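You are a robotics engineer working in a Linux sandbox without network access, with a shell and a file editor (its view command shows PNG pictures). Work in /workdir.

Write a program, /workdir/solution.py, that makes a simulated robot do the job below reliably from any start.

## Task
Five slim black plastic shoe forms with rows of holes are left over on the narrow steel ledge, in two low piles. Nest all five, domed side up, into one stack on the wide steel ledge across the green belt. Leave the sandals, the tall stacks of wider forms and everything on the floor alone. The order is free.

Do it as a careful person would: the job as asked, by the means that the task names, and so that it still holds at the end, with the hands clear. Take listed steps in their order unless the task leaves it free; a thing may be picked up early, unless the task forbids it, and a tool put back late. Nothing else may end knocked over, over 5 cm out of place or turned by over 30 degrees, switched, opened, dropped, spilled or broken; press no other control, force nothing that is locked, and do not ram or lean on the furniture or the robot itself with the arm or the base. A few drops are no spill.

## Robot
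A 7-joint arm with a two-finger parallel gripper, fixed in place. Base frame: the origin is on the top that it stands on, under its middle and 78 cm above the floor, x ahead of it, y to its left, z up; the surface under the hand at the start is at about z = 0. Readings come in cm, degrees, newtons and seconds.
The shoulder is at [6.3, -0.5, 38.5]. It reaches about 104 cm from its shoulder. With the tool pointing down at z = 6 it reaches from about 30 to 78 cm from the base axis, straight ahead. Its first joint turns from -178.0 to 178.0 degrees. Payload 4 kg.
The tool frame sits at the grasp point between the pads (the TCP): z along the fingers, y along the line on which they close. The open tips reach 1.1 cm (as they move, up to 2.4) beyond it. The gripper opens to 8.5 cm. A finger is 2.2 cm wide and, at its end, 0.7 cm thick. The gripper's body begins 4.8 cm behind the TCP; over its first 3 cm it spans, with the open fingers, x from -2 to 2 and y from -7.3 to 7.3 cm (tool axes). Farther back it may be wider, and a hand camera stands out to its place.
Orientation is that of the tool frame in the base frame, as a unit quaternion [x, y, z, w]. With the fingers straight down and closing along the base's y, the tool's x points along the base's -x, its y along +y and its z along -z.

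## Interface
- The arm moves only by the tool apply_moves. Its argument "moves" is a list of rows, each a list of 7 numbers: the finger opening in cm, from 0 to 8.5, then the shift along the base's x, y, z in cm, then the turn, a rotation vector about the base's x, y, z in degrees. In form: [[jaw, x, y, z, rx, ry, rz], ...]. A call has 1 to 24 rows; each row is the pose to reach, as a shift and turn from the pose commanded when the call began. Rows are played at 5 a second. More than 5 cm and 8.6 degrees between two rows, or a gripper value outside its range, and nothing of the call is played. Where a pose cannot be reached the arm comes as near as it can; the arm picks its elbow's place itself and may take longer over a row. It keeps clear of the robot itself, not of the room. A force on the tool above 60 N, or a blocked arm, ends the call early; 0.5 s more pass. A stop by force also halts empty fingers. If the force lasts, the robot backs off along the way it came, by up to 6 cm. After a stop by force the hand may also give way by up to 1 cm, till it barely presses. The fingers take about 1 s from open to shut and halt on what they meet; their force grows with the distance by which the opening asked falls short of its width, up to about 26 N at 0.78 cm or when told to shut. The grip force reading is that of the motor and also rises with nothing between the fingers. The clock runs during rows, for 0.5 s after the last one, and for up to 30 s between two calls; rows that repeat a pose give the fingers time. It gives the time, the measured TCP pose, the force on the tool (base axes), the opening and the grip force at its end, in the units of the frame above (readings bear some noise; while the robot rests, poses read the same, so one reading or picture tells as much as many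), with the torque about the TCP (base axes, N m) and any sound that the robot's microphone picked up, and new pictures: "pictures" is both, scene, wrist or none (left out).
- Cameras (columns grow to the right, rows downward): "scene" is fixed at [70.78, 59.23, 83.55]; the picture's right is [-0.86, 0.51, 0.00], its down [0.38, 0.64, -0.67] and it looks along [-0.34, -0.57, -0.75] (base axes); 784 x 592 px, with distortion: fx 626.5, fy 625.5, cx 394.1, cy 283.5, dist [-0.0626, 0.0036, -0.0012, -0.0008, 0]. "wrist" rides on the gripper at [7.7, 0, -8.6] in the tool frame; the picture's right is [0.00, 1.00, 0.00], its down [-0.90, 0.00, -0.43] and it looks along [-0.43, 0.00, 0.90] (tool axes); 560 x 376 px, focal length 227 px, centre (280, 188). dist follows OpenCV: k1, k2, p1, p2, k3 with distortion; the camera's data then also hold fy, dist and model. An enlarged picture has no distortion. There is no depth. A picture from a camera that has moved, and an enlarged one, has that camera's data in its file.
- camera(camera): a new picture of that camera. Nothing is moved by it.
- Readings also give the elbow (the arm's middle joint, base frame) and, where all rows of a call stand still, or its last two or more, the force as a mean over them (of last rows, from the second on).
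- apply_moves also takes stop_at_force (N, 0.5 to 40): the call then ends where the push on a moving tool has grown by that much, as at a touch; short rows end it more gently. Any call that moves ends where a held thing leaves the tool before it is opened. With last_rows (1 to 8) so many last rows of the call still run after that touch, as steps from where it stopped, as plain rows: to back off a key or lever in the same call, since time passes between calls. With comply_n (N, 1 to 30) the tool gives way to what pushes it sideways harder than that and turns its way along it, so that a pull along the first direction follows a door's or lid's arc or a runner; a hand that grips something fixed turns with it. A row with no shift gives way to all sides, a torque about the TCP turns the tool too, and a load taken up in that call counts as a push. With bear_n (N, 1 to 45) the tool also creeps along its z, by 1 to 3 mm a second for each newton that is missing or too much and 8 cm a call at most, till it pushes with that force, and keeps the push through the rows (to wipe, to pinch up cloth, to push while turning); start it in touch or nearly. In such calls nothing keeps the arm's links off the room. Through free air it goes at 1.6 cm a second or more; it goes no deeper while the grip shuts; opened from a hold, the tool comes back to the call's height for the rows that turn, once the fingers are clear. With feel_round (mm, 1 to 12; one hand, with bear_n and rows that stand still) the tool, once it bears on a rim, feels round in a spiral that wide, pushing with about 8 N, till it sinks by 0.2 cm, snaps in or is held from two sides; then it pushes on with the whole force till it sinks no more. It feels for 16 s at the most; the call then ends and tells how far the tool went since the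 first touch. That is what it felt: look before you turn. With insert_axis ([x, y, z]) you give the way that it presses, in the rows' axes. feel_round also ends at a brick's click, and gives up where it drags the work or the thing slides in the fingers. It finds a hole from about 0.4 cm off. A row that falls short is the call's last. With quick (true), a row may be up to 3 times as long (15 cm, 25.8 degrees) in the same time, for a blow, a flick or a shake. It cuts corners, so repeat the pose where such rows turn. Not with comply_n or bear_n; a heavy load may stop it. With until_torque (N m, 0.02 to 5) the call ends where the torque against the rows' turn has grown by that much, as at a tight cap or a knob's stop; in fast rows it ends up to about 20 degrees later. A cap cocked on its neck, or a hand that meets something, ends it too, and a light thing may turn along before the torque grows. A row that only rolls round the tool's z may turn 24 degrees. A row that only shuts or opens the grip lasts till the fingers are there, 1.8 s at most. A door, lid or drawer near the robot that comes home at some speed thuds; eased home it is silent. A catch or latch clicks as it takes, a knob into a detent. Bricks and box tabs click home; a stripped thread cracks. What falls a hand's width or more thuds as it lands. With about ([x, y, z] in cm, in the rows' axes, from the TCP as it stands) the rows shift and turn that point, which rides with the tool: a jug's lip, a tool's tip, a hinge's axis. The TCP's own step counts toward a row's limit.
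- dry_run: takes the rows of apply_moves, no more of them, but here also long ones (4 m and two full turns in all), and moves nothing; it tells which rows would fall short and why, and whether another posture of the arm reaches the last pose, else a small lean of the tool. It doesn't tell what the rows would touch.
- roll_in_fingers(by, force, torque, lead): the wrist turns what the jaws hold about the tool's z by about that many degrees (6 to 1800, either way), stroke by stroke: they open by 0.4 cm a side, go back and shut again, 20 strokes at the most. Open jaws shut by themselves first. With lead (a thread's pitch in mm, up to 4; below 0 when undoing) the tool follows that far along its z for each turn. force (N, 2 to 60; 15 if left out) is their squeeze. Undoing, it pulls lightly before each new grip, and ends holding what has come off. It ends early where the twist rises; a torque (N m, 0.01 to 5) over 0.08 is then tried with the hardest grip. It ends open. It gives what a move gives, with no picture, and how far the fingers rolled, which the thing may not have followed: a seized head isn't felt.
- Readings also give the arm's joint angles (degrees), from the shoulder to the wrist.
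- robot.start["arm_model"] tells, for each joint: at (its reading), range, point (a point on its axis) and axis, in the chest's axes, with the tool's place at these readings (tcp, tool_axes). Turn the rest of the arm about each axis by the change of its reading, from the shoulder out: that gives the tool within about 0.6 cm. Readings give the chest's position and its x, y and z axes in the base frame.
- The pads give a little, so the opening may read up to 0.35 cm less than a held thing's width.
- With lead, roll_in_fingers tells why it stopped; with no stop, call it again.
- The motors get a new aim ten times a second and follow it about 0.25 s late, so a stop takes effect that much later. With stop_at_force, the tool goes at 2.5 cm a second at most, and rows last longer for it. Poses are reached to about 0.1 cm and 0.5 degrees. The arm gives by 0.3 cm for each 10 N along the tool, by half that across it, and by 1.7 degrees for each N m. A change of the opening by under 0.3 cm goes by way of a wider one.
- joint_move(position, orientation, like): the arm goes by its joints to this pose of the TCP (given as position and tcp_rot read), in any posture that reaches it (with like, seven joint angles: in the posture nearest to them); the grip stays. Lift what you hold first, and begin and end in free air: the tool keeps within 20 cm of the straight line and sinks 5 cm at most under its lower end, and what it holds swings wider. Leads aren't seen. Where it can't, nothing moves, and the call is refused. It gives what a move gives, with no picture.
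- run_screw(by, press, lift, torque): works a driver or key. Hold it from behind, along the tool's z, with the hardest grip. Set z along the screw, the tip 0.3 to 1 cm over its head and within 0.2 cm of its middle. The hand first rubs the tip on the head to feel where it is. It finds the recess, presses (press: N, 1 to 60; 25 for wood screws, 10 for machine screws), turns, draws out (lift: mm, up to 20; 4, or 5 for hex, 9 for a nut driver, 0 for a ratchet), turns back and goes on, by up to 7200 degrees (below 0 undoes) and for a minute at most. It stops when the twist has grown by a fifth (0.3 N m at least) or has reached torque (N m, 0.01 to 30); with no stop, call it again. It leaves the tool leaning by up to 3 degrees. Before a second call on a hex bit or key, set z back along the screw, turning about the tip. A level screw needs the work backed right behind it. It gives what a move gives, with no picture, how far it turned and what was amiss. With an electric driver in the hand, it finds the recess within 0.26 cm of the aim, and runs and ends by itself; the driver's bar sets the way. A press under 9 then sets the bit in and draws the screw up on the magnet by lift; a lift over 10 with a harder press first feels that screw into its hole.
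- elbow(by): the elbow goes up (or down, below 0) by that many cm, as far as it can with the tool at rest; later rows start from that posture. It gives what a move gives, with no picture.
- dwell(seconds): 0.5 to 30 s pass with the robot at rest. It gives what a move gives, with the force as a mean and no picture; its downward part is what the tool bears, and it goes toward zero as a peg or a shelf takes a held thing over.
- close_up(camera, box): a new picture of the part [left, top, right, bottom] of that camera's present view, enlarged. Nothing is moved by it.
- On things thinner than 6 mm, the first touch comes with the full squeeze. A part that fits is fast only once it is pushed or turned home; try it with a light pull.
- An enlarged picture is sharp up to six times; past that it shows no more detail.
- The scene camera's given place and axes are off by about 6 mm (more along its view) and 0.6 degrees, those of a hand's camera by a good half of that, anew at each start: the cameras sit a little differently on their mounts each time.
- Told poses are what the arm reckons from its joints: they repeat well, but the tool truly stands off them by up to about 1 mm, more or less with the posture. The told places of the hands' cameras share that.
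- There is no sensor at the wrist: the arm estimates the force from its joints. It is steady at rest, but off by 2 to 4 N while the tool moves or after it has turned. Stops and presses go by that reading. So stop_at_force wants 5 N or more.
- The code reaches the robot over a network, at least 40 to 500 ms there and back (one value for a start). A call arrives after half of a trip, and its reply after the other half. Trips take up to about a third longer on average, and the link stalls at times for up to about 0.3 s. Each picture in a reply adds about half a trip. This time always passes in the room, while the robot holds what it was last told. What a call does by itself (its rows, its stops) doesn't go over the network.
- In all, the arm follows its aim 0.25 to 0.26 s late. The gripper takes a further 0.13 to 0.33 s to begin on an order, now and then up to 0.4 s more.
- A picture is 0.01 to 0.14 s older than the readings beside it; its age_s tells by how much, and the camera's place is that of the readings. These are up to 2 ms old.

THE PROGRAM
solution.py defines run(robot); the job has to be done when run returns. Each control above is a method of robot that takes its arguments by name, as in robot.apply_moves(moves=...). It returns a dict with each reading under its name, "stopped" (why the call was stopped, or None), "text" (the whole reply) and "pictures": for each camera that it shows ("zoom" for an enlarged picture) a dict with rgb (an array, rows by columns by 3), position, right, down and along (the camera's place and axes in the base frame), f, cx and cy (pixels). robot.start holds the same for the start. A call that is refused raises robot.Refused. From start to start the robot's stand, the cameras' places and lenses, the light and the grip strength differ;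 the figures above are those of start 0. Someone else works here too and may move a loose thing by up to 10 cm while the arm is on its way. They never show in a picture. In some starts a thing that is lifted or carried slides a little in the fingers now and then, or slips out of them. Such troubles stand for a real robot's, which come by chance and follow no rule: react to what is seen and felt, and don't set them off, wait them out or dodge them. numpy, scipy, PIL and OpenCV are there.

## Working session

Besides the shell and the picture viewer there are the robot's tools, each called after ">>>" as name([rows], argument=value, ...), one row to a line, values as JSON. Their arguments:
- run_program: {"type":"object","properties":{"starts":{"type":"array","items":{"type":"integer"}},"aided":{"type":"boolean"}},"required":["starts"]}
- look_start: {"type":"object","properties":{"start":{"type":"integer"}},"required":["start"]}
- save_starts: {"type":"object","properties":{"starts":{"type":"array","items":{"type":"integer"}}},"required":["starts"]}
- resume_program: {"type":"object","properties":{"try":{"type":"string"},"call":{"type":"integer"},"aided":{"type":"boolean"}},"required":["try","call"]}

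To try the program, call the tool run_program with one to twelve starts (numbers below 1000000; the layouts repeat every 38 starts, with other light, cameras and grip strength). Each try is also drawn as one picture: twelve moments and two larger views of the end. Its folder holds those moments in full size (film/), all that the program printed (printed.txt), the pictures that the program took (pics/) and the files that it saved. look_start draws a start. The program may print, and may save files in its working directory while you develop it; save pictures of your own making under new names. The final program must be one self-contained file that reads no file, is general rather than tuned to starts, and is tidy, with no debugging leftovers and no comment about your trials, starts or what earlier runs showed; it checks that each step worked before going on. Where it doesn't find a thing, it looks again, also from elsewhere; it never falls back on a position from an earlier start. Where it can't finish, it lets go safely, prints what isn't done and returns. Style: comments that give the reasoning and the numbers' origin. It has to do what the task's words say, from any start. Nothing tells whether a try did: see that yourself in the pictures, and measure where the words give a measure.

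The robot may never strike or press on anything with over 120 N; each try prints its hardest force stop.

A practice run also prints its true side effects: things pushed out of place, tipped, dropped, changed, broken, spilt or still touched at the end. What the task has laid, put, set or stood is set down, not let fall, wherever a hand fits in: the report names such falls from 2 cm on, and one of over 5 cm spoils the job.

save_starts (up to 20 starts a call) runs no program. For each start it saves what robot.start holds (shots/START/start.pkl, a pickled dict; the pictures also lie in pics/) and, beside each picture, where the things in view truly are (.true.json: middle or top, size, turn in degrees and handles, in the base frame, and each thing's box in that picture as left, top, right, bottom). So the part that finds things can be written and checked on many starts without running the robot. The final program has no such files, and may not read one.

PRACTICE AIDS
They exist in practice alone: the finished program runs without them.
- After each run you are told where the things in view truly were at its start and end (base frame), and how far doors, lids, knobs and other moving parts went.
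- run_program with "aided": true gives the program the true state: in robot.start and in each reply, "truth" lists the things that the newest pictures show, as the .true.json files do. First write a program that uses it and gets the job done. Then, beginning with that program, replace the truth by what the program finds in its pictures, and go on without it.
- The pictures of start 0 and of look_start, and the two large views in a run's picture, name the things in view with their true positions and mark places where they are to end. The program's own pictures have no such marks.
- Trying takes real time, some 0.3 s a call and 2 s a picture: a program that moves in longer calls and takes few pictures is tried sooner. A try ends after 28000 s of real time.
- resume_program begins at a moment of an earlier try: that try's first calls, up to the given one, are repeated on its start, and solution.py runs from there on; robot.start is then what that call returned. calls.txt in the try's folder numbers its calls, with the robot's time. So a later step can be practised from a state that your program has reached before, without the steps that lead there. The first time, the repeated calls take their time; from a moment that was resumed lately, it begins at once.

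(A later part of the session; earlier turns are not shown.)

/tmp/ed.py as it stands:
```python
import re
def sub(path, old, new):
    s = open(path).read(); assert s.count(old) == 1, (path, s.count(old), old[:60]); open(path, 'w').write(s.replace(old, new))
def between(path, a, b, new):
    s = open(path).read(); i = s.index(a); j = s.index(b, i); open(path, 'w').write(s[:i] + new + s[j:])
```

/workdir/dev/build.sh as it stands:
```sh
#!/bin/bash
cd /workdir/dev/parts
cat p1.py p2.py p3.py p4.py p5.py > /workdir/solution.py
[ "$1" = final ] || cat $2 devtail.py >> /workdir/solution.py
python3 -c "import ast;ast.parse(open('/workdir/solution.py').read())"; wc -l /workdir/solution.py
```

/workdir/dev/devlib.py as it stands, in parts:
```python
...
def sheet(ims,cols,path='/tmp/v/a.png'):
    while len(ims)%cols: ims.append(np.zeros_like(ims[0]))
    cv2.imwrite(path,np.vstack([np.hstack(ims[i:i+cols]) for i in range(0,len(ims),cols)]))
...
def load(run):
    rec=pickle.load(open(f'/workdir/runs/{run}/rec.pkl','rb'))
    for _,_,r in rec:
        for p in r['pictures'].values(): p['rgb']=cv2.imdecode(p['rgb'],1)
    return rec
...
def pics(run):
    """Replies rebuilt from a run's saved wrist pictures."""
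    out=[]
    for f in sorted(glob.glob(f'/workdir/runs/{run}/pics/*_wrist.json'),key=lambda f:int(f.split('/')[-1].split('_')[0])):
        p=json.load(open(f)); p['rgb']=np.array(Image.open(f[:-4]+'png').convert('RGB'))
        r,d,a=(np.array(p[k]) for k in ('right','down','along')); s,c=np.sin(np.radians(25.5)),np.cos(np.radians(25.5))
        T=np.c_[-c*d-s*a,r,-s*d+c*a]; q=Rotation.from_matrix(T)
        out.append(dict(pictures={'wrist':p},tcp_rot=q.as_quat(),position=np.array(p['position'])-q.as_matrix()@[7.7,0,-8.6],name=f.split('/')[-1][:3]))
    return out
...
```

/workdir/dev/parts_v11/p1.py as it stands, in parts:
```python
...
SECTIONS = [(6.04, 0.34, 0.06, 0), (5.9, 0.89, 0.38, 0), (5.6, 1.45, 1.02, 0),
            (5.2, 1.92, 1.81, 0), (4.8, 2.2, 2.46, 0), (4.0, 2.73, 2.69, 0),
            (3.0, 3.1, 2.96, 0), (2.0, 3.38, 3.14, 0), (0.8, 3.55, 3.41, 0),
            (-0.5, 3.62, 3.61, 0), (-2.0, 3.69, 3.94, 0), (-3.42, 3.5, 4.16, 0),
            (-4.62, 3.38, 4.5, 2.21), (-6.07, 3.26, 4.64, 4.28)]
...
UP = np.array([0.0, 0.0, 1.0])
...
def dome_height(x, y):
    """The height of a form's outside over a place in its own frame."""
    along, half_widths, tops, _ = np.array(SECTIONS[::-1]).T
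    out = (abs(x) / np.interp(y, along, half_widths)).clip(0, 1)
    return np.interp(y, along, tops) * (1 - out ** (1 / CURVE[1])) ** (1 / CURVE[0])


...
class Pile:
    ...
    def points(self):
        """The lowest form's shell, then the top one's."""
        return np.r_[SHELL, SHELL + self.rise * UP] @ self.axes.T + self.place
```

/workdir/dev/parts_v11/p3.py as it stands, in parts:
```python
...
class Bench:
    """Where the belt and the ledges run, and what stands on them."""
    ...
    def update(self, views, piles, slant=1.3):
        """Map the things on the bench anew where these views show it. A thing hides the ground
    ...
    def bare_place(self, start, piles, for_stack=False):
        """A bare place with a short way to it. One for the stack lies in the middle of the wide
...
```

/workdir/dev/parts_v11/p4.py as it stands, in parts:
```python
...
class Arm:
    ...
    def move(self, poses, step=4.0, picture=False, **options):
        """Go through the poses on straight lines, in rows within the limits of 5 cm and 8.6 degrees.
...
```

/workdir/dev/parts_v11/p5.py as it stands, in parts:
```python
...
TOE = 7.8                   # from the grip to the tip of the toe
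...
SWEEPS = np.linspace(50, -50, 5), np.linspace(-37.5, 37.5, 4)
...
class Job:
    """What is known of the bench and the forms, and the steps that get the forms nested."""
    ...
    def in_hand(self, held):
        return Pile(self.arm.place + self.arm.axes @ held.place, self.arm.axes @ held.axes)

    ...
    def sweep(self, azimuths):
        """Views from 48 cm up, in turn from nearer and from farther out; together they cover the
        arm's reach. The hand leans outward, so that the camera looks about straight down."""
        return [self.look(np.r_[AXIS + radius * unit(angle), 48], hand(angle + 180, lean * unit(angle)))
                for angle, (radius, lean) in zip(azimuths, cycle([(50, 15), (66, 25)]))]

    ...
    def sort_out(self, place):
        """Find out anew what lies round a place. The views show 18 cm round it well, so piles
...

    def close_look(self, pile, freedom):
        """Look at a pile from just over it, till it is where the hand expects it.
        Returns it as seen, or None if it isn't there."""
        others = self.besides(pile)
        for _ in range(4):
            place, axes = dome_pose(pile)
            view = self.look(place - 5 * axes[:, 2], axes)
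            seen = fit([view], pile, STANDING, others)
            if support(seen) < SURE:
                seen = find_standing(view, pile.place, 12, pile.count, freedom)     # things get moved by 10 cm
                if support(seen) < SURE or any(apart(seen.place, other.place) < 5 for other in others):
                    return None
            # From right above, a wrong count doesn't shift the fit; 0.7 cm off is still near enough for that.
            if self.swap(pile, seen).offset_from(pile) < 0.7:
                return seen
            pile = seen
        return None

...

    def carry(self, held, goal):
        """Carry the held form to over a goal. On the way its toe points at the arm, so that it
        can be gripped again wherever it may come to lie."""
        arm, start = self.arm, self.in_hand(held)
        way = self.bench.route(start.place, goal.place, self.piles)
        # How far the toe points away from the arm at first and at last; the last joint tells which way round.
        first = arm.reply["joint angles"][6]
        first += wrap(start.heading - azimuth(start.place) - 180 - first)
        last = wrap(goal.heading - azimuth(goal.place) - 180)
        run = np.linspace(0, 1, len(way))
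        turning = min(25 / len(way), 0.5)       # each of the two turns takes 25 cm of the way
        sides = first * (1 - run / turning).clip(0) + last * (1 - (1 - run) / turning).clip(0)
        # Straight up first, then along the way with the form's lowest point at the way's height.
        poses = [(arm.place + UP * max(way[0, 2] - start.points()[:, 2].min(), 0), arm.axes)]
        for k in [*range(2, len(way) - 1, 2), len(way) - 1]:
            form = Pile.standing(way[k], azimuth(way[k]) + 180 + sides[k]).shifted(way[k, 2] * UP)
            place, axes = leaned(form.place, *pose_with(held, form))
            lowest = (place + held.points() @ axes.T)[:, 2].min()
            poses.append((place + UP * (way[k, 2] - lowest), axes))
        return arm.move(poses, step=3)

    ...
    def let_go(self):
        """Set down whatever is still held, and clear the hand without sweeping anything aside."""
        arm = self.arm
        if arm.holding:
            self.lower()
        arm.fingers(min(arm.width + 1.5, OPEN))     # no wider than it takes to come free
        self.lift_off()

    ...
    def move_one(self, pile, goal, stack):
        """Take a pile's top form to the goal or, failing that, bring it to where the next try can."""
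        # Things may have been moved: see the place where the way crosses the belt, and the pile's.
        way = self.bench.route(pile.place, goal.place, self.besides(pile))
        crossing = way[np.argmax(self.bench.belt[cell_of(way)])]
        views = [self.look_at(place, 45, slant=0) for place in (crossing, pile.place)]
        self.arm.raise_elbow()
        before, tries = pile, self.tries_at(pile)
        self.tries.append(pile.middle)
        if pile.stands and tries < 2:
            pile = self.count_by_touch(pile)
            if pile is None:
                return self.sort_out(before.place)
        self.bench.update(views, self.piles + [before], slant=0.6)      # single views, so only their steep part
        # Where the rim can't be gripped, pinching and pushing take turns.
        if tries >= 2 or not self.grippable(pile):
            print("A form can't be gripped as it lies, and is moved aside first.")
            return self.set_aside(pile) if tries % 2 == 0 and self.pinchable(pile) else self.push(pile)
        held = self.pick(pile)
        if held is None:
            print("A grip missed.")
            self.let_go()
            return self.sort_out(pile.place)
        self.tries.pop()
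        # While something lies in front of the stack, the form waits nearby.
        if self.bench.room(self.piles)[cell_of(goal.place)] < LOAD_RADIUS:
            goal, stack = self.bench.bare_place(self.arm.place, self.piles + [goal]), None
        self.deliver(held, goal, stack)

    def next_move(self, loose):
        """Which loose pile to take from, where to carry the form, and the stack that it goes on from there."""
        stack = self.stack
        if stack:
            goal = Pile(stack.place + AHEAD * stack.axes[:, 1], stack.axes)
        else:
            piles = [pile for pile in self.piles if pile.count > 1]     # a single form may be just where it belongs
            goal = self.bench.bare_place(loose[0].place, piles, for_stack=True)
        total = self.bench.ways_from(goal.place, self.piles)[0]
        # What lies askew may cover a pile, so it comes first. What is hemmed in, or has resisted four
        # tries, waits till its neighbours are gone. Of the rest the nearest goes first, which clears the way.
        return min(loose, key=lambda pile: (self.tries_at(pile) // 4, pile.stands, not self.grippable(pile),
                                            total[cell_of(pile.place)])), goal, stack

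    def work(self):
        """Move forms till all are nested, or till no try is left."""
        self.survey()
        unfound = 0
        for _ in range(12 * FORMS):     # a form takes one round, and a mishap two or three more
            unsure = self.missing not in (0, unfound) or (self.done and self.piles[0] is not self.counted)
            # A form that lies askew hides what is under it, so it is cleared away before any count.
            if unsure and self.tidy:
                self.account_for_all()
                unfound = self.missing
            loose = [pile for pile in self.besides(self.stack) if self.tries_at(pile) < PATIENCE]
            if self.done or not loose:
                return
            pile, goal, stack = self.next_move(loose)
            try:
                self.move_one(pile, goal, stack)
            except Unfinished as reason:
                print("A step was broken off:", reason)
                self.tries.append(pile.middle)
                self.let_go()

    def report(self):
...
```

View /workdir/runs/033_start129/film.png

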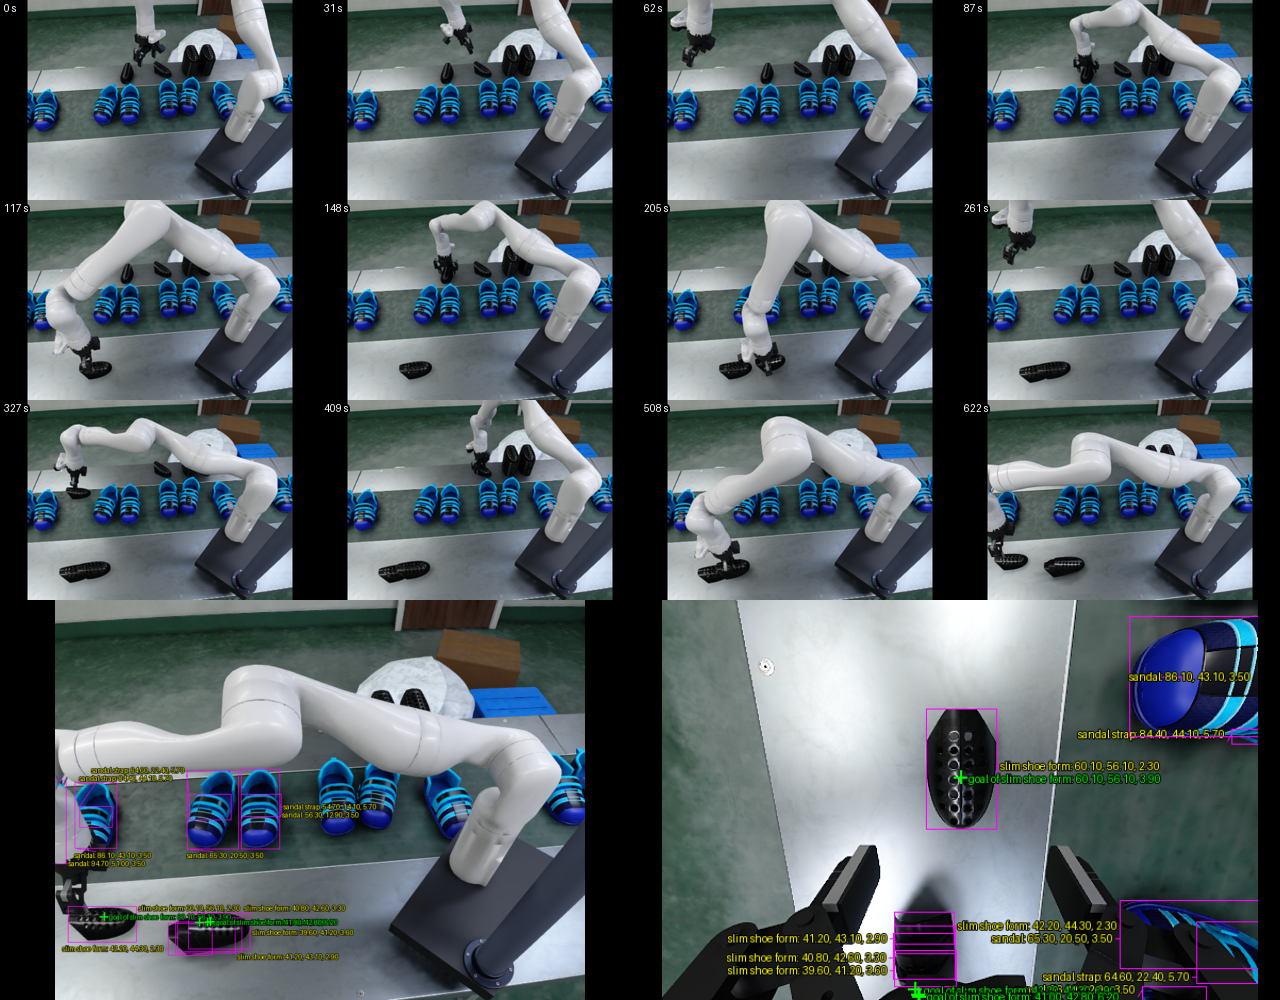

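View /workdir/runs/033_start131/film.png

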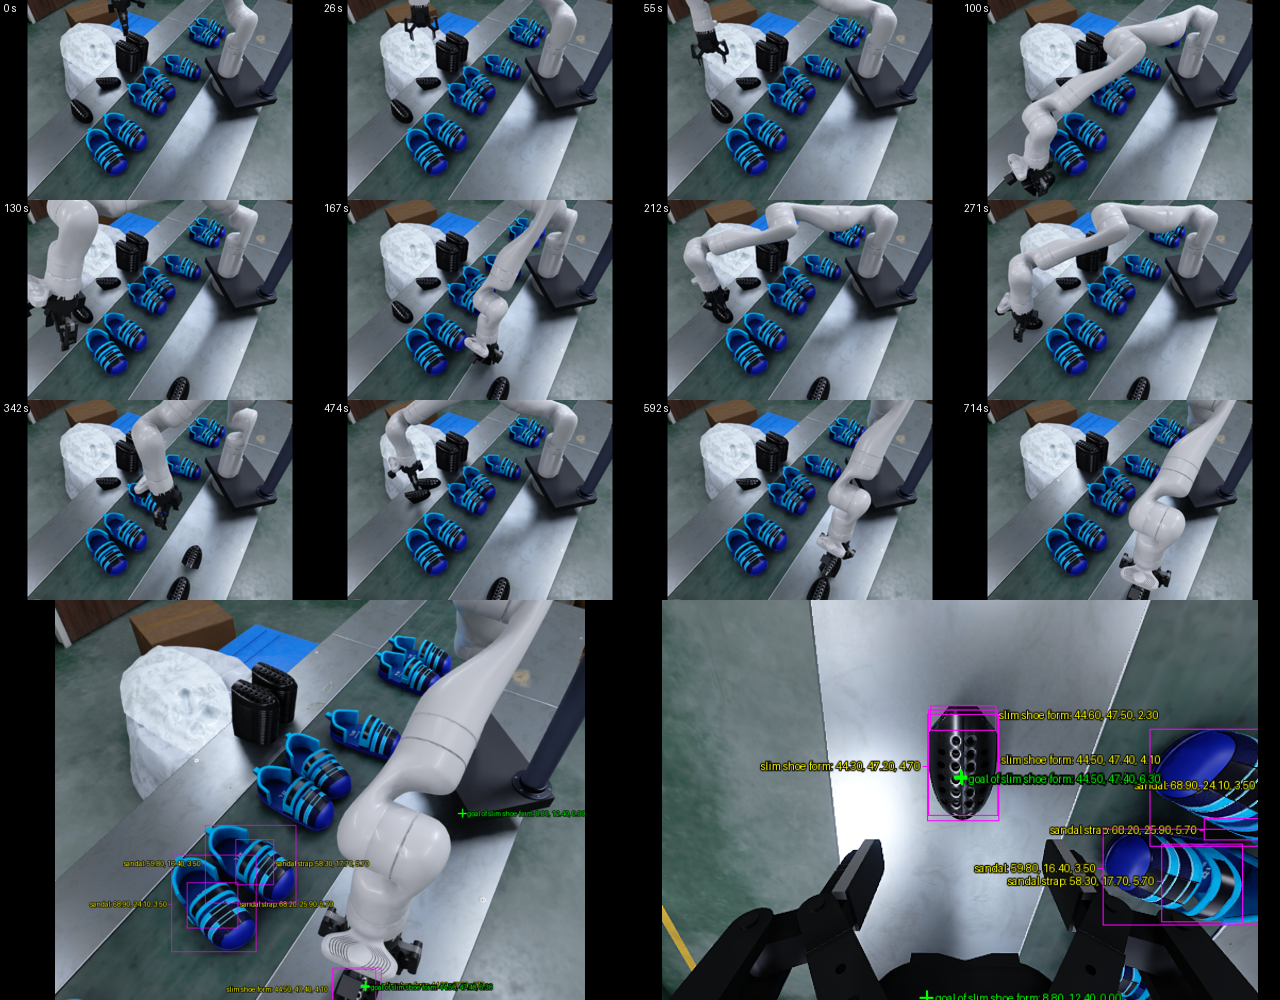

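```bash
cd /workdir; cat dev/replay.py; ls runs/033_start129/pics | wc -l; ls runs/033_start129/pics | grep png | tail -40 | tr '\n' ' '; tail -5 runs/033_start129/calls.txt
```

```text
"""replay.py RUN CALL [parts_dir]: rebuild the Job's state from recorded replies, up to a call."""
import sys,pickle,glob,re
import numpy as np, cv2
def replay(run,upto,parts='parts',hook=None):
    ns={}
    for n in ('p1','p2','p3','p4','p5'): exec(open(f'/workdir/dev/{parts}/{n}.py').read(),ns)
    rec=pickle.load(open(f'/workdir/runs/{run}/rec.pkl','rb'))
    class Stop(BaseException): pass
    class R:
        Refused=type('Refused',(Exception,),{})
        n=0
        def __getattr__(s,name):
            def call(**k):
                if s.n>=min(upto,len(rec)): raise Stop
                nm,kk,r=rec[s.n]; s.n+=1
                if nm!=name or ('moves' in k and (len(k['moves'])!=len(kk['moves']) or abs(np.subtract(k['moves'],kk['moves'])).max()>0.3)): print('DIVERGED at',s.n); raise Stop
                r=dict(r); r['pictures']={c:dict(p,rgb=cv2.imdecode(p['rgb'],1)) for c,p in r['pictures'].items()}
                return r
            return call
    R.start=pickle.load(open(f'/workdir/runs/{run}/start.pkl','rb')) if glob.glob(f'/workdir/runs/{run}/start.pkl') else pickle.load(open('/workdir/shots/%s/start.pkl'%run.split('start')[1],'rb'))
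    rb=R(); job=ns['Job'](rb)
    if hook: hook(ns,job,rb)
    try: job.work()
    except Stop: pass
    return ns,job
158
127_wrist.png 128_wrist.png 135_wrist.png 146_wrist.png 147_wrist.png 148_wrist.png 150_wrist.png 151_wrist.png 152_wrist.png 159_wrist.png 168_wrist.png 175_wrist.png 181_wrist.png 182_wrist.png 183_wrist.png 185_wrist.png 191_wrist.png 199_wrist.png 206_wrist.png 212_wrist.png 213_wrist.png 214_wrist.png 215_wrist.png 222_wrist.png 232_wrist.png 238_wrist.png 245_wrist.png 246_wrist.png 247_wrist.png 248_wrist.png 254_wrist.png 265_wrist.png 266_wrist.png 267_wrist.png 268_wrist.png 270_wrist.png 271_wrist.png 277_wrist.png 289_wrist.png 295_wrist.png 250 616.7 s apply_moves
251 617.7 s apply_moves
252 619.1 s apply_moves
253 620.2 s apply_moves
254 621.5 s apply_moves
```

```bash
cd /workdir; dev/build.sh dev
```

```text
1443 /workdir/solution.py
```

>>> run_program(starts=[129], aided=true)

```text
start 129: the program ran to its end; ended at 483 s after 205 calls; force stops 0; side effects: none; picture: runs/034_start129/film.png
truly, at the start (base frame, cm): slim shoe form middle [74.1, -1.7, 3.6], turned 33.0 degrees; slim shoe form middle [74.1, -1.7, 2.9], turned 33.0 degrees; slim shoe form middle [74.0, -1.7, 2.3], turned 33.0 degrees; slim shoe form middle [60.1, -18.5, 3.0], turned 92.0 degrees; slim shoe form middle [60.0, -18.5, 2.3], turned 92.0 degrees; sandal strap middle [42.0, -1.4, 5.7], turned to -0.0 degrees (shut 0.0, open 125.0); sandal strap middle [54.7, 14.1, 5.7], turned to -0.0 degrees (shut 0.0, open 125.0); sandal middle [43.5, -2.6, 3.5], turned 43.0 degrees; sandal middle [56.3, 12.9, 3.5], turned 43.0 degrees; sandal strap middle [35.3, -9.6, 5.7], turned to -0.0 degrees (shut 0.0, open 125.0); sandal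 strap middle [64.6, 22.4, 5.7], turned to -0.0 degrees (shut 0.0, open 125.0); sandal middle [36.0, -11.5, 3.5], turned 26.0 degrees; wide shoe form middle [47.1, -28.8, 14.0], turned 46.0 degrees; sandal middle [65.3, 20.5, 3.5], turned 28.0 degrees; wide shoe form middle [47.1, -28.8, 13.4], turned 46.0 degrees; wide shoe form middle [47.2, -28.9, 12.8], turned 46.0 degrees
truly, at the end (base frame, cm): slim shoe form middle [43.8, 46.7, 2.3], turned 142.0 degrees; slim shoe form middle [43.7, 46.6, 2.9], turned 142.0 degrees; slim shoe form middle [43.7, 46.6, 3.5], turned 142.0 degrees; slim shoe form middle [43.7, 46.6, 4.1], turned 142.0 degrees; slim shoe form middle [43.8, 46.7, 4.7], turned 142.0 degrees; sandal strap middle [64.6, 22.4, 5.7], turned to -0.0 degrees (shut 0.0, open 125.0); sandal strap middle [54.7, 14.1, 5.7], turned to -0.0 degrees (shut 0.0, open 125.0); sandal middle [65.3, 20.5, 3.5], turned 28.0 degrees; sandal middle [56.3, 12.9, 3.5], turned 43.0 degrees; sandal strap middle [84.4, 44.1, 5.7], turned to -0.0 degrees (shut 0.0, open 125.0)
truly, parts that move: sandal strap turns from 0 (shut) to 125 (open) degrees: -0 at the start, -0 to -0 on the way, -0 at the end; sandal strap turns from 0 (shut) to 125 (open) degrees: -0 at the start, -0 to -0 on the way, -0 at the end; sandal strap turns from 0 (shut) to 125 (open) degrees: -0 at the start, -0 to -0 on the way, -0 at the end; sandal strap turns from 0 (shut) to 125 (open) degrees: -0 at the start, -0 to -0 on the way, -0 at the end; sandal strap turns from 0 (shut) to 125 (open) degrees: -0 at the start, -0 to -0 on the way, -0 at the end; sandal strap turns from 0 (shut) to 125 (open) degrees: -0 at the start, -0 to -0 on the way, -0 at the end; sandal strap turns from 0 (shut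) to 125 (open) degrees: -0 at the start, -0 to -0 on the way, -0 at the end
A form slipped out of the fingers.
A form slid in the fingers.
Done: all 5 forms are nested on the wide ledge.
calls 205 {'sort_out': 3, 'pick': 7} lost 0
```

```bash
cd /workdir; cat > dev/t17.py <<'EOF'
import sys; sys.path.insert(0,'dev')
from devlib import *
R=pics(sys.argv[1]); lo=int(sys.argv[2]); ims=[]
for r in R:
    if int(r['name'])>=lo and r['position'][1]>25 and r['position'][2]<40:
        im=cv2.resize(r['pictures']['wrist']['rgb'][...,::-1],(280,188),interpolation=cv2.INTER_AREA).copy()
        cv2.putText(im,'%s %.0f,%.0f,%.0f'%(r['name'],*r['position']),(2,14),0,0.5,(0,0,255),1,cv2.LINE_AA); ims.append(im)
print(len(ims)); sheet(ims[:42],6)
EOF
python3 dev/t17.py 033_start129 50
```

```text
44
```

View /tmp/v/a.png

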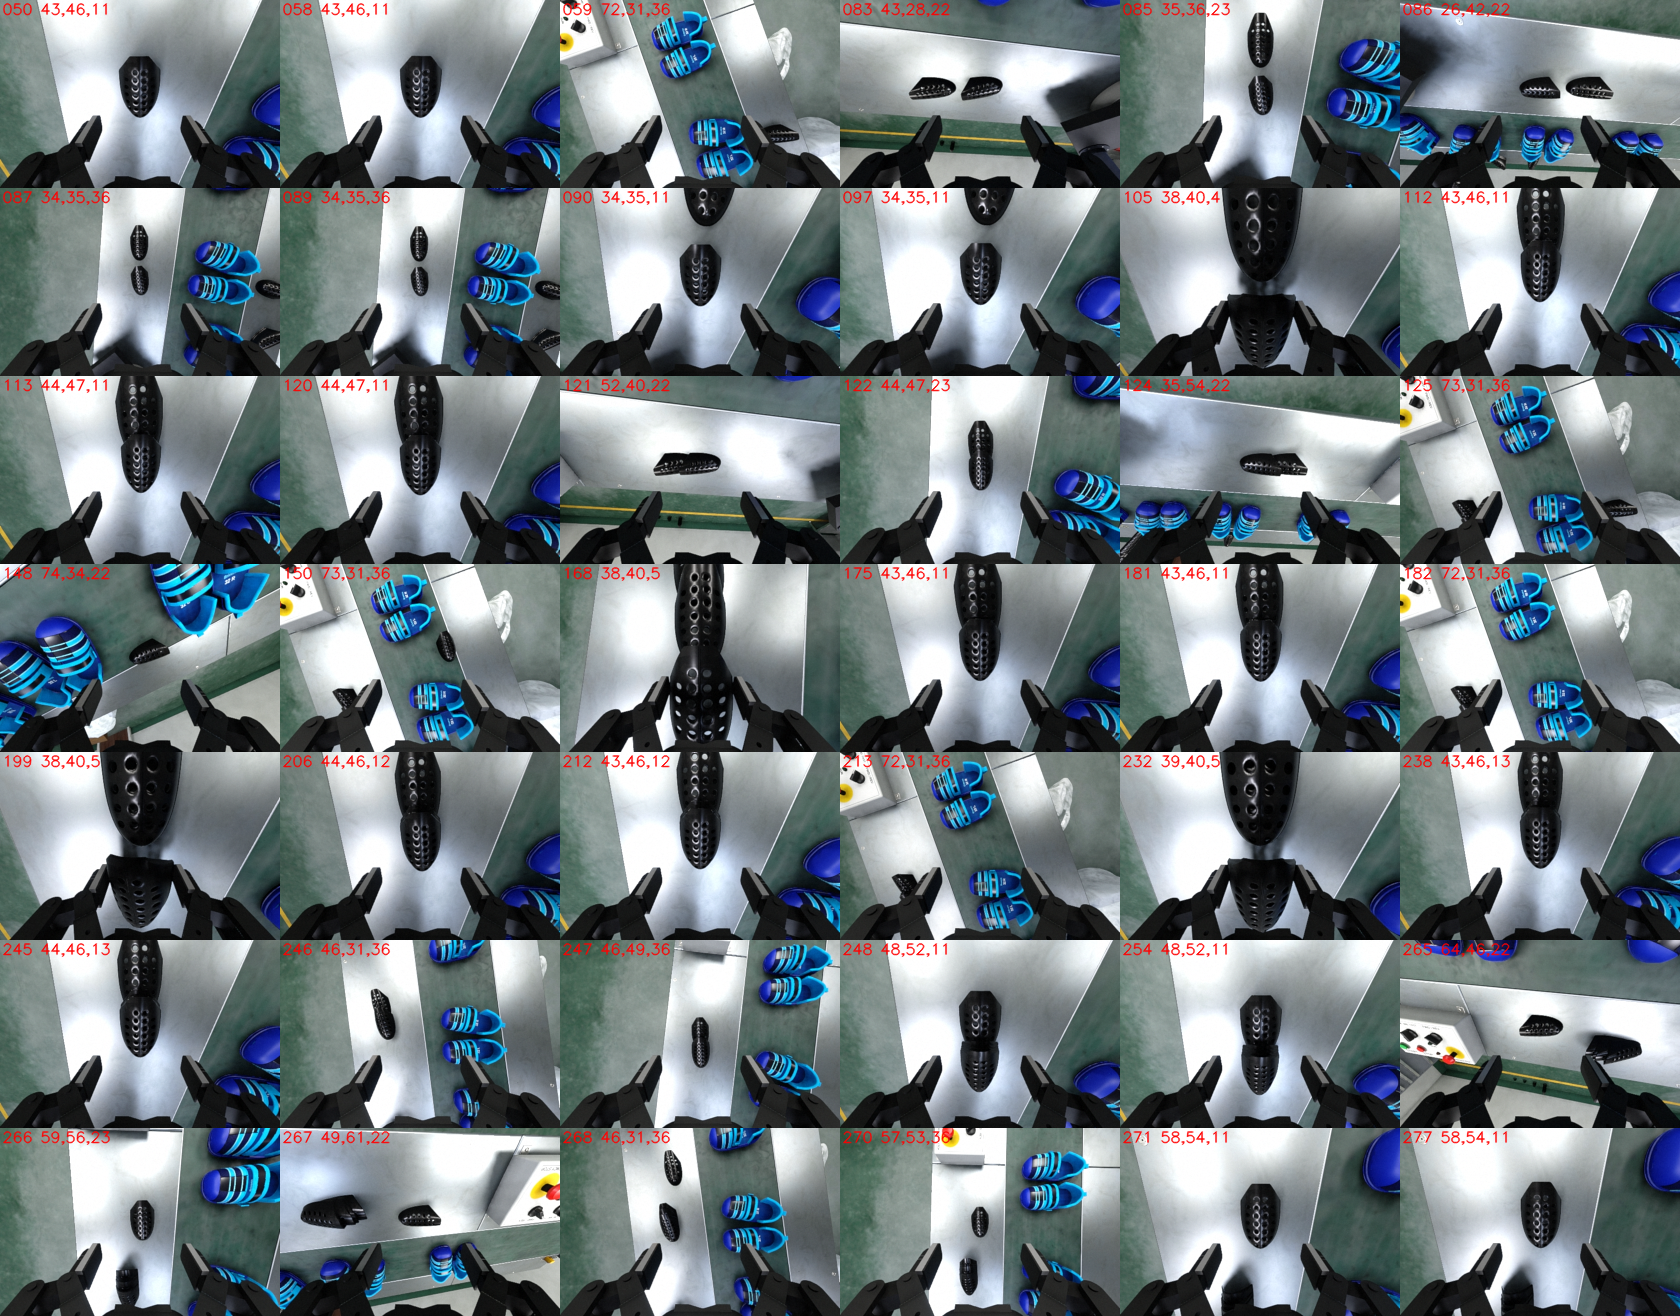

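```bash
cd /workdir; grep 'calibrate' runs/034_start129/log.txt; cat > /tmp/e2.py <<'EOF'
import sys; sys.path.insert(0,'/tmp')
from ed import *
p3,p5=('/workdir/dev/parts/p%d.py'%k for k in (3,5))
sub(p5,'''    def carry(self, held, goal):
        """Carry the held form to over a goal. On the way its toe points at the arm, so that it
        can be gripped again wherever it may come to lie."""
        arm, start''','''    def draw_out(self, held):
        """A toe that is tucked into a pile's open rear would lever that pile up, so it is drawn back first."""
        arm, toe = self.arm, self.in_hand(held).points()[0]
        for pile in self.piles:
            x, y, z = (toe - pile.place) @ pile.axes
            depth = y - SECTIONS[-1][0] + 1     # with 1 cm to spare, here and under the dome
            if pile.stands and 0 < depth < TOE + 1 and z < dome_height(x, y) - 1:
                arm.move([(arm.place - depth * pile.axes[:, 1] + 0.1 * UP, arm.axes)], step=1)

    def carry(self, held, goal):
        """Carry the held form to over a goal. On the way its toe points at the arm, so that it
        can be gripped again wherever it may come to lie."""
        self.draw_out(held)
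        arm, start''')
sub(p5,'''    def close_look(self, pile, freedom):''','''    def take_stock(self):
        """See all piles and the bench anew: a pile that was shoved unnoticed is mapped as an obstacle."""
        for pile in list(self.piles):
            if pile in self.piles:
                self.sort_out(pile.place)
        self.bench.update(self.sweep(SWEEPS[0]), self.piles)

    def close_look(self, pile, freedom):''')
sub(p5,'''            pile, goal, stack = self.next_move(loose)
            try:
                self.move_one(pile, goal, stack)
            except Unfinished as reason:
                print("A step was broken off:", reason)
                self.tries.append(pile.middle)
                self.let_go()
''','''            pile = loose[0]
            try:
                pile, goal, stack = self.next_move(loose)
                self.move_one(pile, goal, stack)
            except Unfinished as reason:
                print("A step was broken off:", reason)
                self.tries.append(pile.middle)
                self.let_go()
                self.take_stock()
''')
sub(p5,'''            piles = [pile for pile in self.piles if pile.count > 1]     # a single form may be just where it belongs
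            goal = self.bench.bare_place(loose[0].place, piles, for_stack=True)
''','''            piles = [pile for pile in self.piles if pile.count > 1]     # a single form may be just where it belongs
            try:
                goal = self.bench.bare_place(loose[0].place, piles, for_stack=True)
            except Unfinished:      # then the pile that takes up the place is the first to be moved
                goal = self.bench.bare_place(loose[0].place, [], for_stack=True)
''')
sub(p5,'''        # While something lies in front of the stack, the form waits nearby.
''','''        # While something lies in front of the stack or in its place, the form waits nearby.
''')
EOF
python3 /tmp/e2.py; cat > dev/parts/x6.py <<'EOF'

def _survey(self):
    self.mount = np.array(MOUNT)
    views = self.sweep(SWEEPS[0]); self.bench = Bench(views)
    for p in PLACES: self.sort_out(np.array(p, float))
    self.bench.update(views, self.piles)
Job.survey = _survey
EOF
sed -n 196,222p runs/033_start129/calls.txt | tr '\n' ';'; python3 - <<'EOF'
import json,glob
for n in (245,246,247,248,254,265):
    print(n, json.load(open('/workdir/runs/033_start129/pics/%d_wrist.json'%n)))
EOF
```

```text
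> calibrate [[59.7, -18.8, 0.0]]
< calibrate True | [P(60.1,-18.5,0.0 h-178 t0 n2.00 s0.99)] mount [ 0.33 -0.12 -0.16  0.15  0.2  -0.01]
196 499.5 s apply_moves;197 500.8 s apply_moves;198 502.2 s apply_moves;199 504.6 s apply_moves;200 505.6 s apply_moves;201 507.7 s apply_moves;202 508.7 s apply_moves;203 511.0 s apply_moves;204 512.1 s apply_moves;205 515.1 s apply_moves;206 517.6 s apply_moves;207 520.1 s apply_moves;208 522.5 s apply_moves;209 523.5 s apply_moves;210 526.8 s apply_moves;211 527.9 s apply_moves;212 530.1 s apply_moves;213 531.2 s apply_moves;214 532.4 s apply_moves;215 536.9 s apply_moves;216 538.8 s apply_moves;217 539.7 s apply_moves;218 541.6 s apply_moves;219 544.5 s apply_moves;220 546.4 s apply_moves;221 547.4 s apply_moves;222 549.1 s apply_moves;245 {'position': [48.23, 52.47, 21.24], 'right': [0.7967, -0.6045, 0.0042], 'down': [-0.5467, -0.7175, 0.4316], 'along': [-0.2579, -0.3462, -0.902], 'f': 227.1, 'cx': 280.0, 'cy': 188.0, 'age_s': 0.03}
246 {'position': [48.8, 32.99, 47.06], 'right': [0.6122, -0.7906, 0.0022], 'down': [-0.7906, -0.6122, -0.0022], 'along': [0.0032, -0.0004, -1.0], 'f': 227.1, 'cx': 280.0, 'cy': 188.0, 'age_s': 0.04}
247 {'position': [47.86, 51.92, 46.96], 'right': [0.7802, -0.6255, -0.001], 'down': [-0.6255, -0.7802, -0.0017], 'along': [0.0003, 0.0019, -1.0], 'f': 227.1, 'cx': 280.0, 'cy': 188.0, 'age_s': 0.048}
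248 {'position': [52.42, 58.08, 19.33], 'right': [0.8053, -0.5929, 0.0019], 'down': [-0.5353, -0.7258, 0.4321], 'along': [-0.2548, -0.3489, -0.9018], 'f': 227.1, 'cx': 280.0, 'cy': 188.0, 'age_s': 0.038}
254 {'position': [52.7, 58.57, 19.44], 'right': [0.8054, -0.5928, 0.0019], 'down': [-0.5356, -0.7263, 0.4308], 'along': [-0.254, -0.3479, -0.9025], 'f': 227.1, 'cx': 280.0, 'cy': 188.0, 'age_s': 0.041}
265 {'position': [70.57, 38.2, 28.29], 'right': [-0.675, -0.7168, -0.1752], 'down': [-0.6363, 0.4452, 0.63], 'along': [-0.3736, 0.5367, -0.7566], 'f': 227.1, 'cx': 280.0, 'cy': 188.0, 'age_s': 0.046}
```

```bash
cd /workdir; echo 'MOUNT=[0.33,-0.12,-0.16,0.15,0.2,-0.01]; PLACES=[(44,47,0)]' >> dev/parts/x6.py; dev/build.sh dev x6.py
```

```text
1473 /workdir/solution.py
```

>>> resume_program(try="033_start129", call=205, aided=true)

```text
start 129: the program ran to its end; ended at 1096 s after 210 calls; force stops 0; side effects: none; picture: runs/035_start129/film.png
truly, at the start (base frame, cm): slim shoe form middle [74.1, -1.7, 3.6], turned 33.0 degrees; slim shoe form middle [74.1, -1.7, 2.9], turned 33.0 degrees; slim shoe form middle [74.0, -1.7, 2.3], turned 33.0 degrees; slim shoe form middle [60.1, -18.5, 3.0], turned 92.0 degrees; slim shoe form middle [60.0, -18.5, 2.3], turned 92.0 degrees; sandal strap middle [42.0, -1.4, 5.7], turned to -0.0 degrees (shut 0.0, open 125.0); sandal strap middle [54.7, 14.1, 5.7], turned to -0.0 degrees (shut 0.0, open 125.0); sandal middle [43.5, -2.6, 3.5], turned 43.0 degrees; sandal middle [56.3, 12.9, 3.5], turned 43.0 degrees; sandal strap middle [35.3, -9.6, 5.7], turned to -0.0 degrees (shut 0.0, open 125.0); sandal strap middle [64.6, 22.4, 5.7], turned to -0.0 degrees (shut 0.0, open 125.0);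 sandal middle [36.0, -11.5, 3.5], turned 26.0 degrees; wide shoe form middle [47.1, -28.8, 14.0], turned 46.0 degrees; sandal middle [65.3, 20.5, 3.5], turned 28.0 degrees; wide shoe form middle [47.1, -28.8, 13.4], turned 46.0 degrees; wide shoe form middle [47.2, -28.9, 12.8], turned 46.0 degrees
truly, at the end (base frame, cm): slim shoe form middle [41.8, 43.8, 4.7], turned 145.0 degrees; slim shoe form middle [42.0, 44.1, 2.3], turned 145.0 degrees; slim shoe form middle [41.7, 43.8, 2.9], turned 145.0 degrees; slim shoe form middle [41.8, 43.8, 4.1], turned 145.0 degrees; slim shoe form middle [41.7, 43.8, 3.5], turned 145.0 degrees; sandal strap middle [64.6, 22.4, 5.7], turned to -0.0 degrees (shut 0.0, open 125.0); sandal strap middle [54.7, 14.1, 5.7], turned to -0.0 degrees (shut 0.0, open 125.0); sandal middle [65.3, 20.5, 3.5], turned 28.0 degrees; sandal middle [56.3, 12.9, 3.5], turned 43.0 degrees; sandal strap middle [84.4, 44.1, 5.7], turned to -0.0 degrees (shut 0.0, open 125.0)
truly, parts that move: sandal strap turns from 0 (shut) to 125 (open) degrees: -0 at the start, -0 to -0 on the way, -0 at the end; sandal strap turns from 0 (shut) to 125 (open) degrees: -0 at the start, -0 to -0 on the way, -0 at the end; sandal strap turns from 0 (shut) to 125 (open) degrees: -0 at the start, -0 to -0 on the way, -0 at the end; sandal strap turns from 0 (shut) to 125 (open) degrees: -0 at the start, -0 to -0 on the way, -0 at the end; sandal strap turns from 0 (shut) to 125 (open) degrees: -0 at the start, -0 to -0 on the way, -0 at the end; sandal strap turns from 0 (shut) to 125 (open) degrees: -0 at the start, -0 to -0 on the way, -0 at the end; sandal strap turns from 0 (shut) to 125 (open) degrees: -0 at the start, -0 to -0 on the way, -0 at the end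; direction switch turns from 0 (shut) to 90 (open) degrees: 0 at the start, 0 to 0 on the way, 0 at the end
A form slipped out of the fingers.
A form can't be gripped as it lies, and is moved aside first.
A form was held up or out of line.
A form can't be gripped as it lies, and is moved aside first.
The stack needs a second look.
Done: all 5 forms are nested on the wide ledge.
calls 210 {'sort_out': 6, 'pick': 6, 'push': 1, 'pinch': 1, 'account_for_all': 1} lost 1
```

>>> resume_program(try="033_start129", call=253, aided=true)

```text
start 129: the program ran to its end; ended at 6159 s after 1706 calls; force stops 1, the hardest at 60 N; side effects: none; picture: runs/036_start129/film.png
truly, at the start (base frame, cm): slim shoe form middle [74.1, -1.7, 3.6], turned 33.0 degrees; slim shoe form middle [74.1, -1.7, 2.9], turned 33.0 degrees; slim shoe form middle [74.0, -1.7, 2.3], turned 33.0 degrees; slim shoe form middle [60.1, -18.5, 3.0], turned 92.0 degrees; slim shoe form middle [60.0, -18.5, 2.3], turned 92.0 degrees; sandal strap middle [42.0, -1.4, 5.7], turned to -0.0 degrees (shut 0.0, open 125.0); sandal strap middle [54.7, 14.1, 5.7], turned to -0.0 degrees (shut 0.0, open 125.0); sandal middle [43.5, -2.6, 3.5], turned 43.0 degrees; sandal middle [56.3, 12.9, 3.5], turned 43.0 degrees; sandal strap middle [35.3, -9.6, 5.7], turned to -0.0 degrees (shut 0.0, open 125.0); sandal strap middle [64.6, 22.4, 5.7], turned to -0.0 degrees (shut 0.0, open 125.0); sandal middle [36.0, -11.5, 3.5], turned 26.0 degrees; wide shoe form middle [47.1, -28.8, 14.0], turned 46.0 degrees; sandal middle [65.3, 20.5, 3.5], turned 28.0 degrees; wide shoe form middle [47.1, -28.8, 13.4], turned 46.0 degrees; wide shoe form middle [47.2, -28.9, 12.8], turned 46.0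 degrees
truly, at the end (base frame, cm): slim shoe form middle [35.2, 30.9, 3.4], turned 76.0 degrees; slim shoe form middle [36.3, 30.6, 2.3], turned 75.0 degrees; slim shoe form middle [35.7, 30.7, 2.9], turned 76.0 degrees; slim shoe form middle [21.3, 34.5, 2.3], turned 74.0 degrees; slim shoe form middle [49.6, 44.4, 2.3], turned -135.0 degrees
truly, parts that move: sandal strap turns from 0 (shut) to 125 (open) degrees: -0 at the start, -0 to -0 on the way, -0 at the end; sandal strap turns from 0 (shut) to 125 (open) degrees: -0 at the start, -0 to -0 on the way, -0 at the end; sandal strap turns from 0 (shut) to 125 (open) degrees: -0 at the start, -0 to -0 on the way, -0 at the end; sandal strap turns from 0 (shut) to 125 (open) degrees: -0 at the start, -0 to -0 on the way, -0 at the end; sandal strap turns from 0 (shut) to 125 (open) degrees: -0 at the start, -0 to -0 on the way, -0 at the end; sandal strap turns from 0 (shut) to 125 (open) degrees: -0 at the start, -0 to -0 on the way, -0 at the end; sandal strap turns from 0 (shut) to 125 (open) degrees: -0 at the start, -0 to -0 on the way, -0 at the end; sandal strap turns from 0 (shut) to 125 (open) degrees: -0 at the start, -0 to -0 on the way, -0 at the end
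A form was held up or out of line.
A form slid in the fingers.
A form slipped out of the fingers.
The stack needs a second look.
A form was held up or out of line.
A form slipped out of the fingers.
The stack needs a second look.
The stack needs a second look.
A form slipped out of the fingers.
A form slid in the fingers.
The stack needs a second look.
The stack needs a second look.
A form was held up or out of line.
A form slid in the fingers.
The stack needs a second look.
A form was held up or out of line.
The stack needs a second look.
A form slipped out of the fingers.
A form slid in the fingers.
A step was broken off: the arm didn't get where it was sent
The stack needs a second look.
A form was held up or out of line.
A form was held up or out of line.
The stack needs a second look.
A form slid in the fingers.
The stack needs a second look.
A form was held up or out of line.
A form was held up or out of line.
The stack needs a second look.
The stack needs a second look.
A form was held up or out of line.
A form slid in the fingers.
A form slid in the fingers.
A form slid in the fingers.
A form slid in the fingers.
The stack needs a second look.
A form was held up or out of line.
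The stack needs a second look.
A form was held up or out of line.
A form slid in the fingers.
The stack needs a second look.
A form was held up or out of line.
The stack needs a second look.
The stack needs a second look.
A form slipped out of the fingers.
A form can't be gripped as it lies, and is moved aside first.
The stack needs a second look.
A form slid in the fingers.
A form slid in the fingers.
A form slipped out of the fingers.
A form slipped out of the fingers.
The stack needs a second look.
A form was held up or out of line.
A form slid in the fingers.
A form can't be gripped as it lies, and is moved aside first.
Not done: 2 of 5 forms are nested on the wide ledge, 1 can't be found, and others are left at: [[21.0, 34.0], [50.0, 44.0]].
calls 1706 {'sort_out': 82, 'pick': 57, 'account_for_all': 15, 'pinch': 2, 'turn_over': 2} lost 6
```

```bash
cd /workdir; dev/build.sh final; python3 dev/lh.py 035_start129 | cut -c1-200; grep -n -A3 '> draw_out' runs/035_start129/log.txt | cut -c1-170 | head -12
```

```text
1423 /workdir/solution.py
9 SO  [(43.5,46.4 h-128 n4) (48.1,52.5 h-126 n1)] 
       true (48.2,52.5,2.3 y143) (43.9,46.9,2.3 y143) (43.6,46.5,2.9 y143) (43.5,46.4,3.4 y143) (43.5,46.4,4.0 y143)
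18 pick [(48.2,52.5 h-126 n1)]
  ! #25 apply22 t594.0 p[57.61, 57.37, 5.31] w5.05 J7 9 stopped in row 9: the held thing left the tool; the comman
31 SO  [(43.5,46.4 h-128 n4) (52.5,54.4,2.9 h-138 t58 n1)] 
       true (54.0,55.8,4.3 y132 t58) (43.5,46.2,2.3 y143) (43.2,45.9,2.9 y143) (43.0,45.6,3.4 y143 t1) (42.8,45.3,3.9 y143 t1)
33 push [(52.5,54.4,2.9 h-138 t58 n1)]
43 SO  [(49.0,51.1,1.6 h-137 t27 n1) (40.9,42.9 h-125 n2) (40.1,41.7,1.5 h-125 t2 n1)] 
       true (49.9,51.9,3.8 y133 t28) (40.9,42.9,2.3 y145) (40.7,42.6,2.9 y145) (40.4,42.2,3.4 y145 t1) (40.2,41.8,3.9 y145 t1)
45 pick [(40.1,41.7,1.5 h-125 t2 n1)]
50 < lined_up False 
51 < nest False 
58 SO  [(49.0,51.1,1.6 h-137 t27 n1) (31.9,30.4 h-123 n1) (41.0,42.9 h-125 n1) (40.5,42.2,1.0 h-125 t1 n1)] 
       true (49.9,51.9,3.7 y133 t28) (40.9,42.9,2.3 y145) (40.7,42.5,2.9 y145) (40.5,42.2,3.4 y145 t1) (31.9,30.5,2.3 y147)
60 pick [(40.5,42.2,1.0 h-125 t1 n1)]
77 pinch [(49.0,51.1,1.6 h-137 t27 n1)]
91 SO  [(31.9,30.4 h-123 n1) (41.0,42.9 h-125 n1) (67.0,40.3 h-144 n1) (54.0,55.1 h-127 n1)] 
       true (54.0,55.2,2.3 y143) (41.0,42.9,2.3 y145) (40.7,42.5,2.8 y145) (66.9,40.3,2.0 y126) (31.9,30.5,2.3 y147)
91 account_for_all []
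128 pick [(32.0,30.4 h-124 n1)]
150 SO  [(67.0,40.3 h-144 n1) (54.2,55.1 h-128 n1) (41.3,43.3 h-125 n3)] 
       true (54.1,55.2,2.3 y142) (41.3,43.3,2.3 y145) (41.1,43.0,2.9 y145) (66.9,40.3,2.0 y126) (41.0,42.9,3.5 y145)
159 pick [(67.0,40.3 h-144 n1)]
187 pick [(54.2,55.2 h-128 n1)]
41:> draw_out [P(-1.8,0.0,1.5 h-180 t180 n1.00 s0.00)]
42-      #24 apply6 t591.5 p[51.91, 57.44, 1.55] w7.33 f[0.4, 1.6, 0.0] J7 3 el[32.0, 33.0, 36.0]  
43-< draw_out None | [P(43.5,46.4,0.0 h-128 t0 n4.00 s0.88)]
44-      #25 apply22 t594.0 p[57.61, 57.37, 5.31] w5.05 f[0.4, -1.5, -2.2] J7 9 el[32.0, 33.0, 45.0] stopped in row 9: the held thing left the tool; the commanded pose is
--
86:> draw_out [P(-1.7,-0.0,1.4 h-180 t179 n1.00 s0.00)]
87-< draw_out None | [P(49.0,51.1,1.6 h-137 t27 n1.00 s0.95) P(40.9,42.9,0.0 h-125 t0 n2.00 s0.84)]
88-      #49 apply15 t702.8 p[32.98, 31.52, 3.84] w7.40 f[-0.4, 1.3, -0.5] J7 34 el[24.0, 28.0, 65.0]  
89-< carry True | [P(49.0,51.1,1.6 h-137 t27 n1.00 s0.95) P(40.9,42.9,0.0 h-125 t0 n2.00 s0.84)]
--
119:> draw_out [P(-1.7,0.0,1.3 h-180 t179 n1.00 s0.00)]
120-< draw_out None | [P(49.0,51.1,1.6 h-137 t27 n1.00 s0.95) P(31.9,30.4,0.0 h-123 t0 n1.00 s1.00) P(41.0,42.9,0.0 h-125 t0 n1.00 s0.98)]
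```

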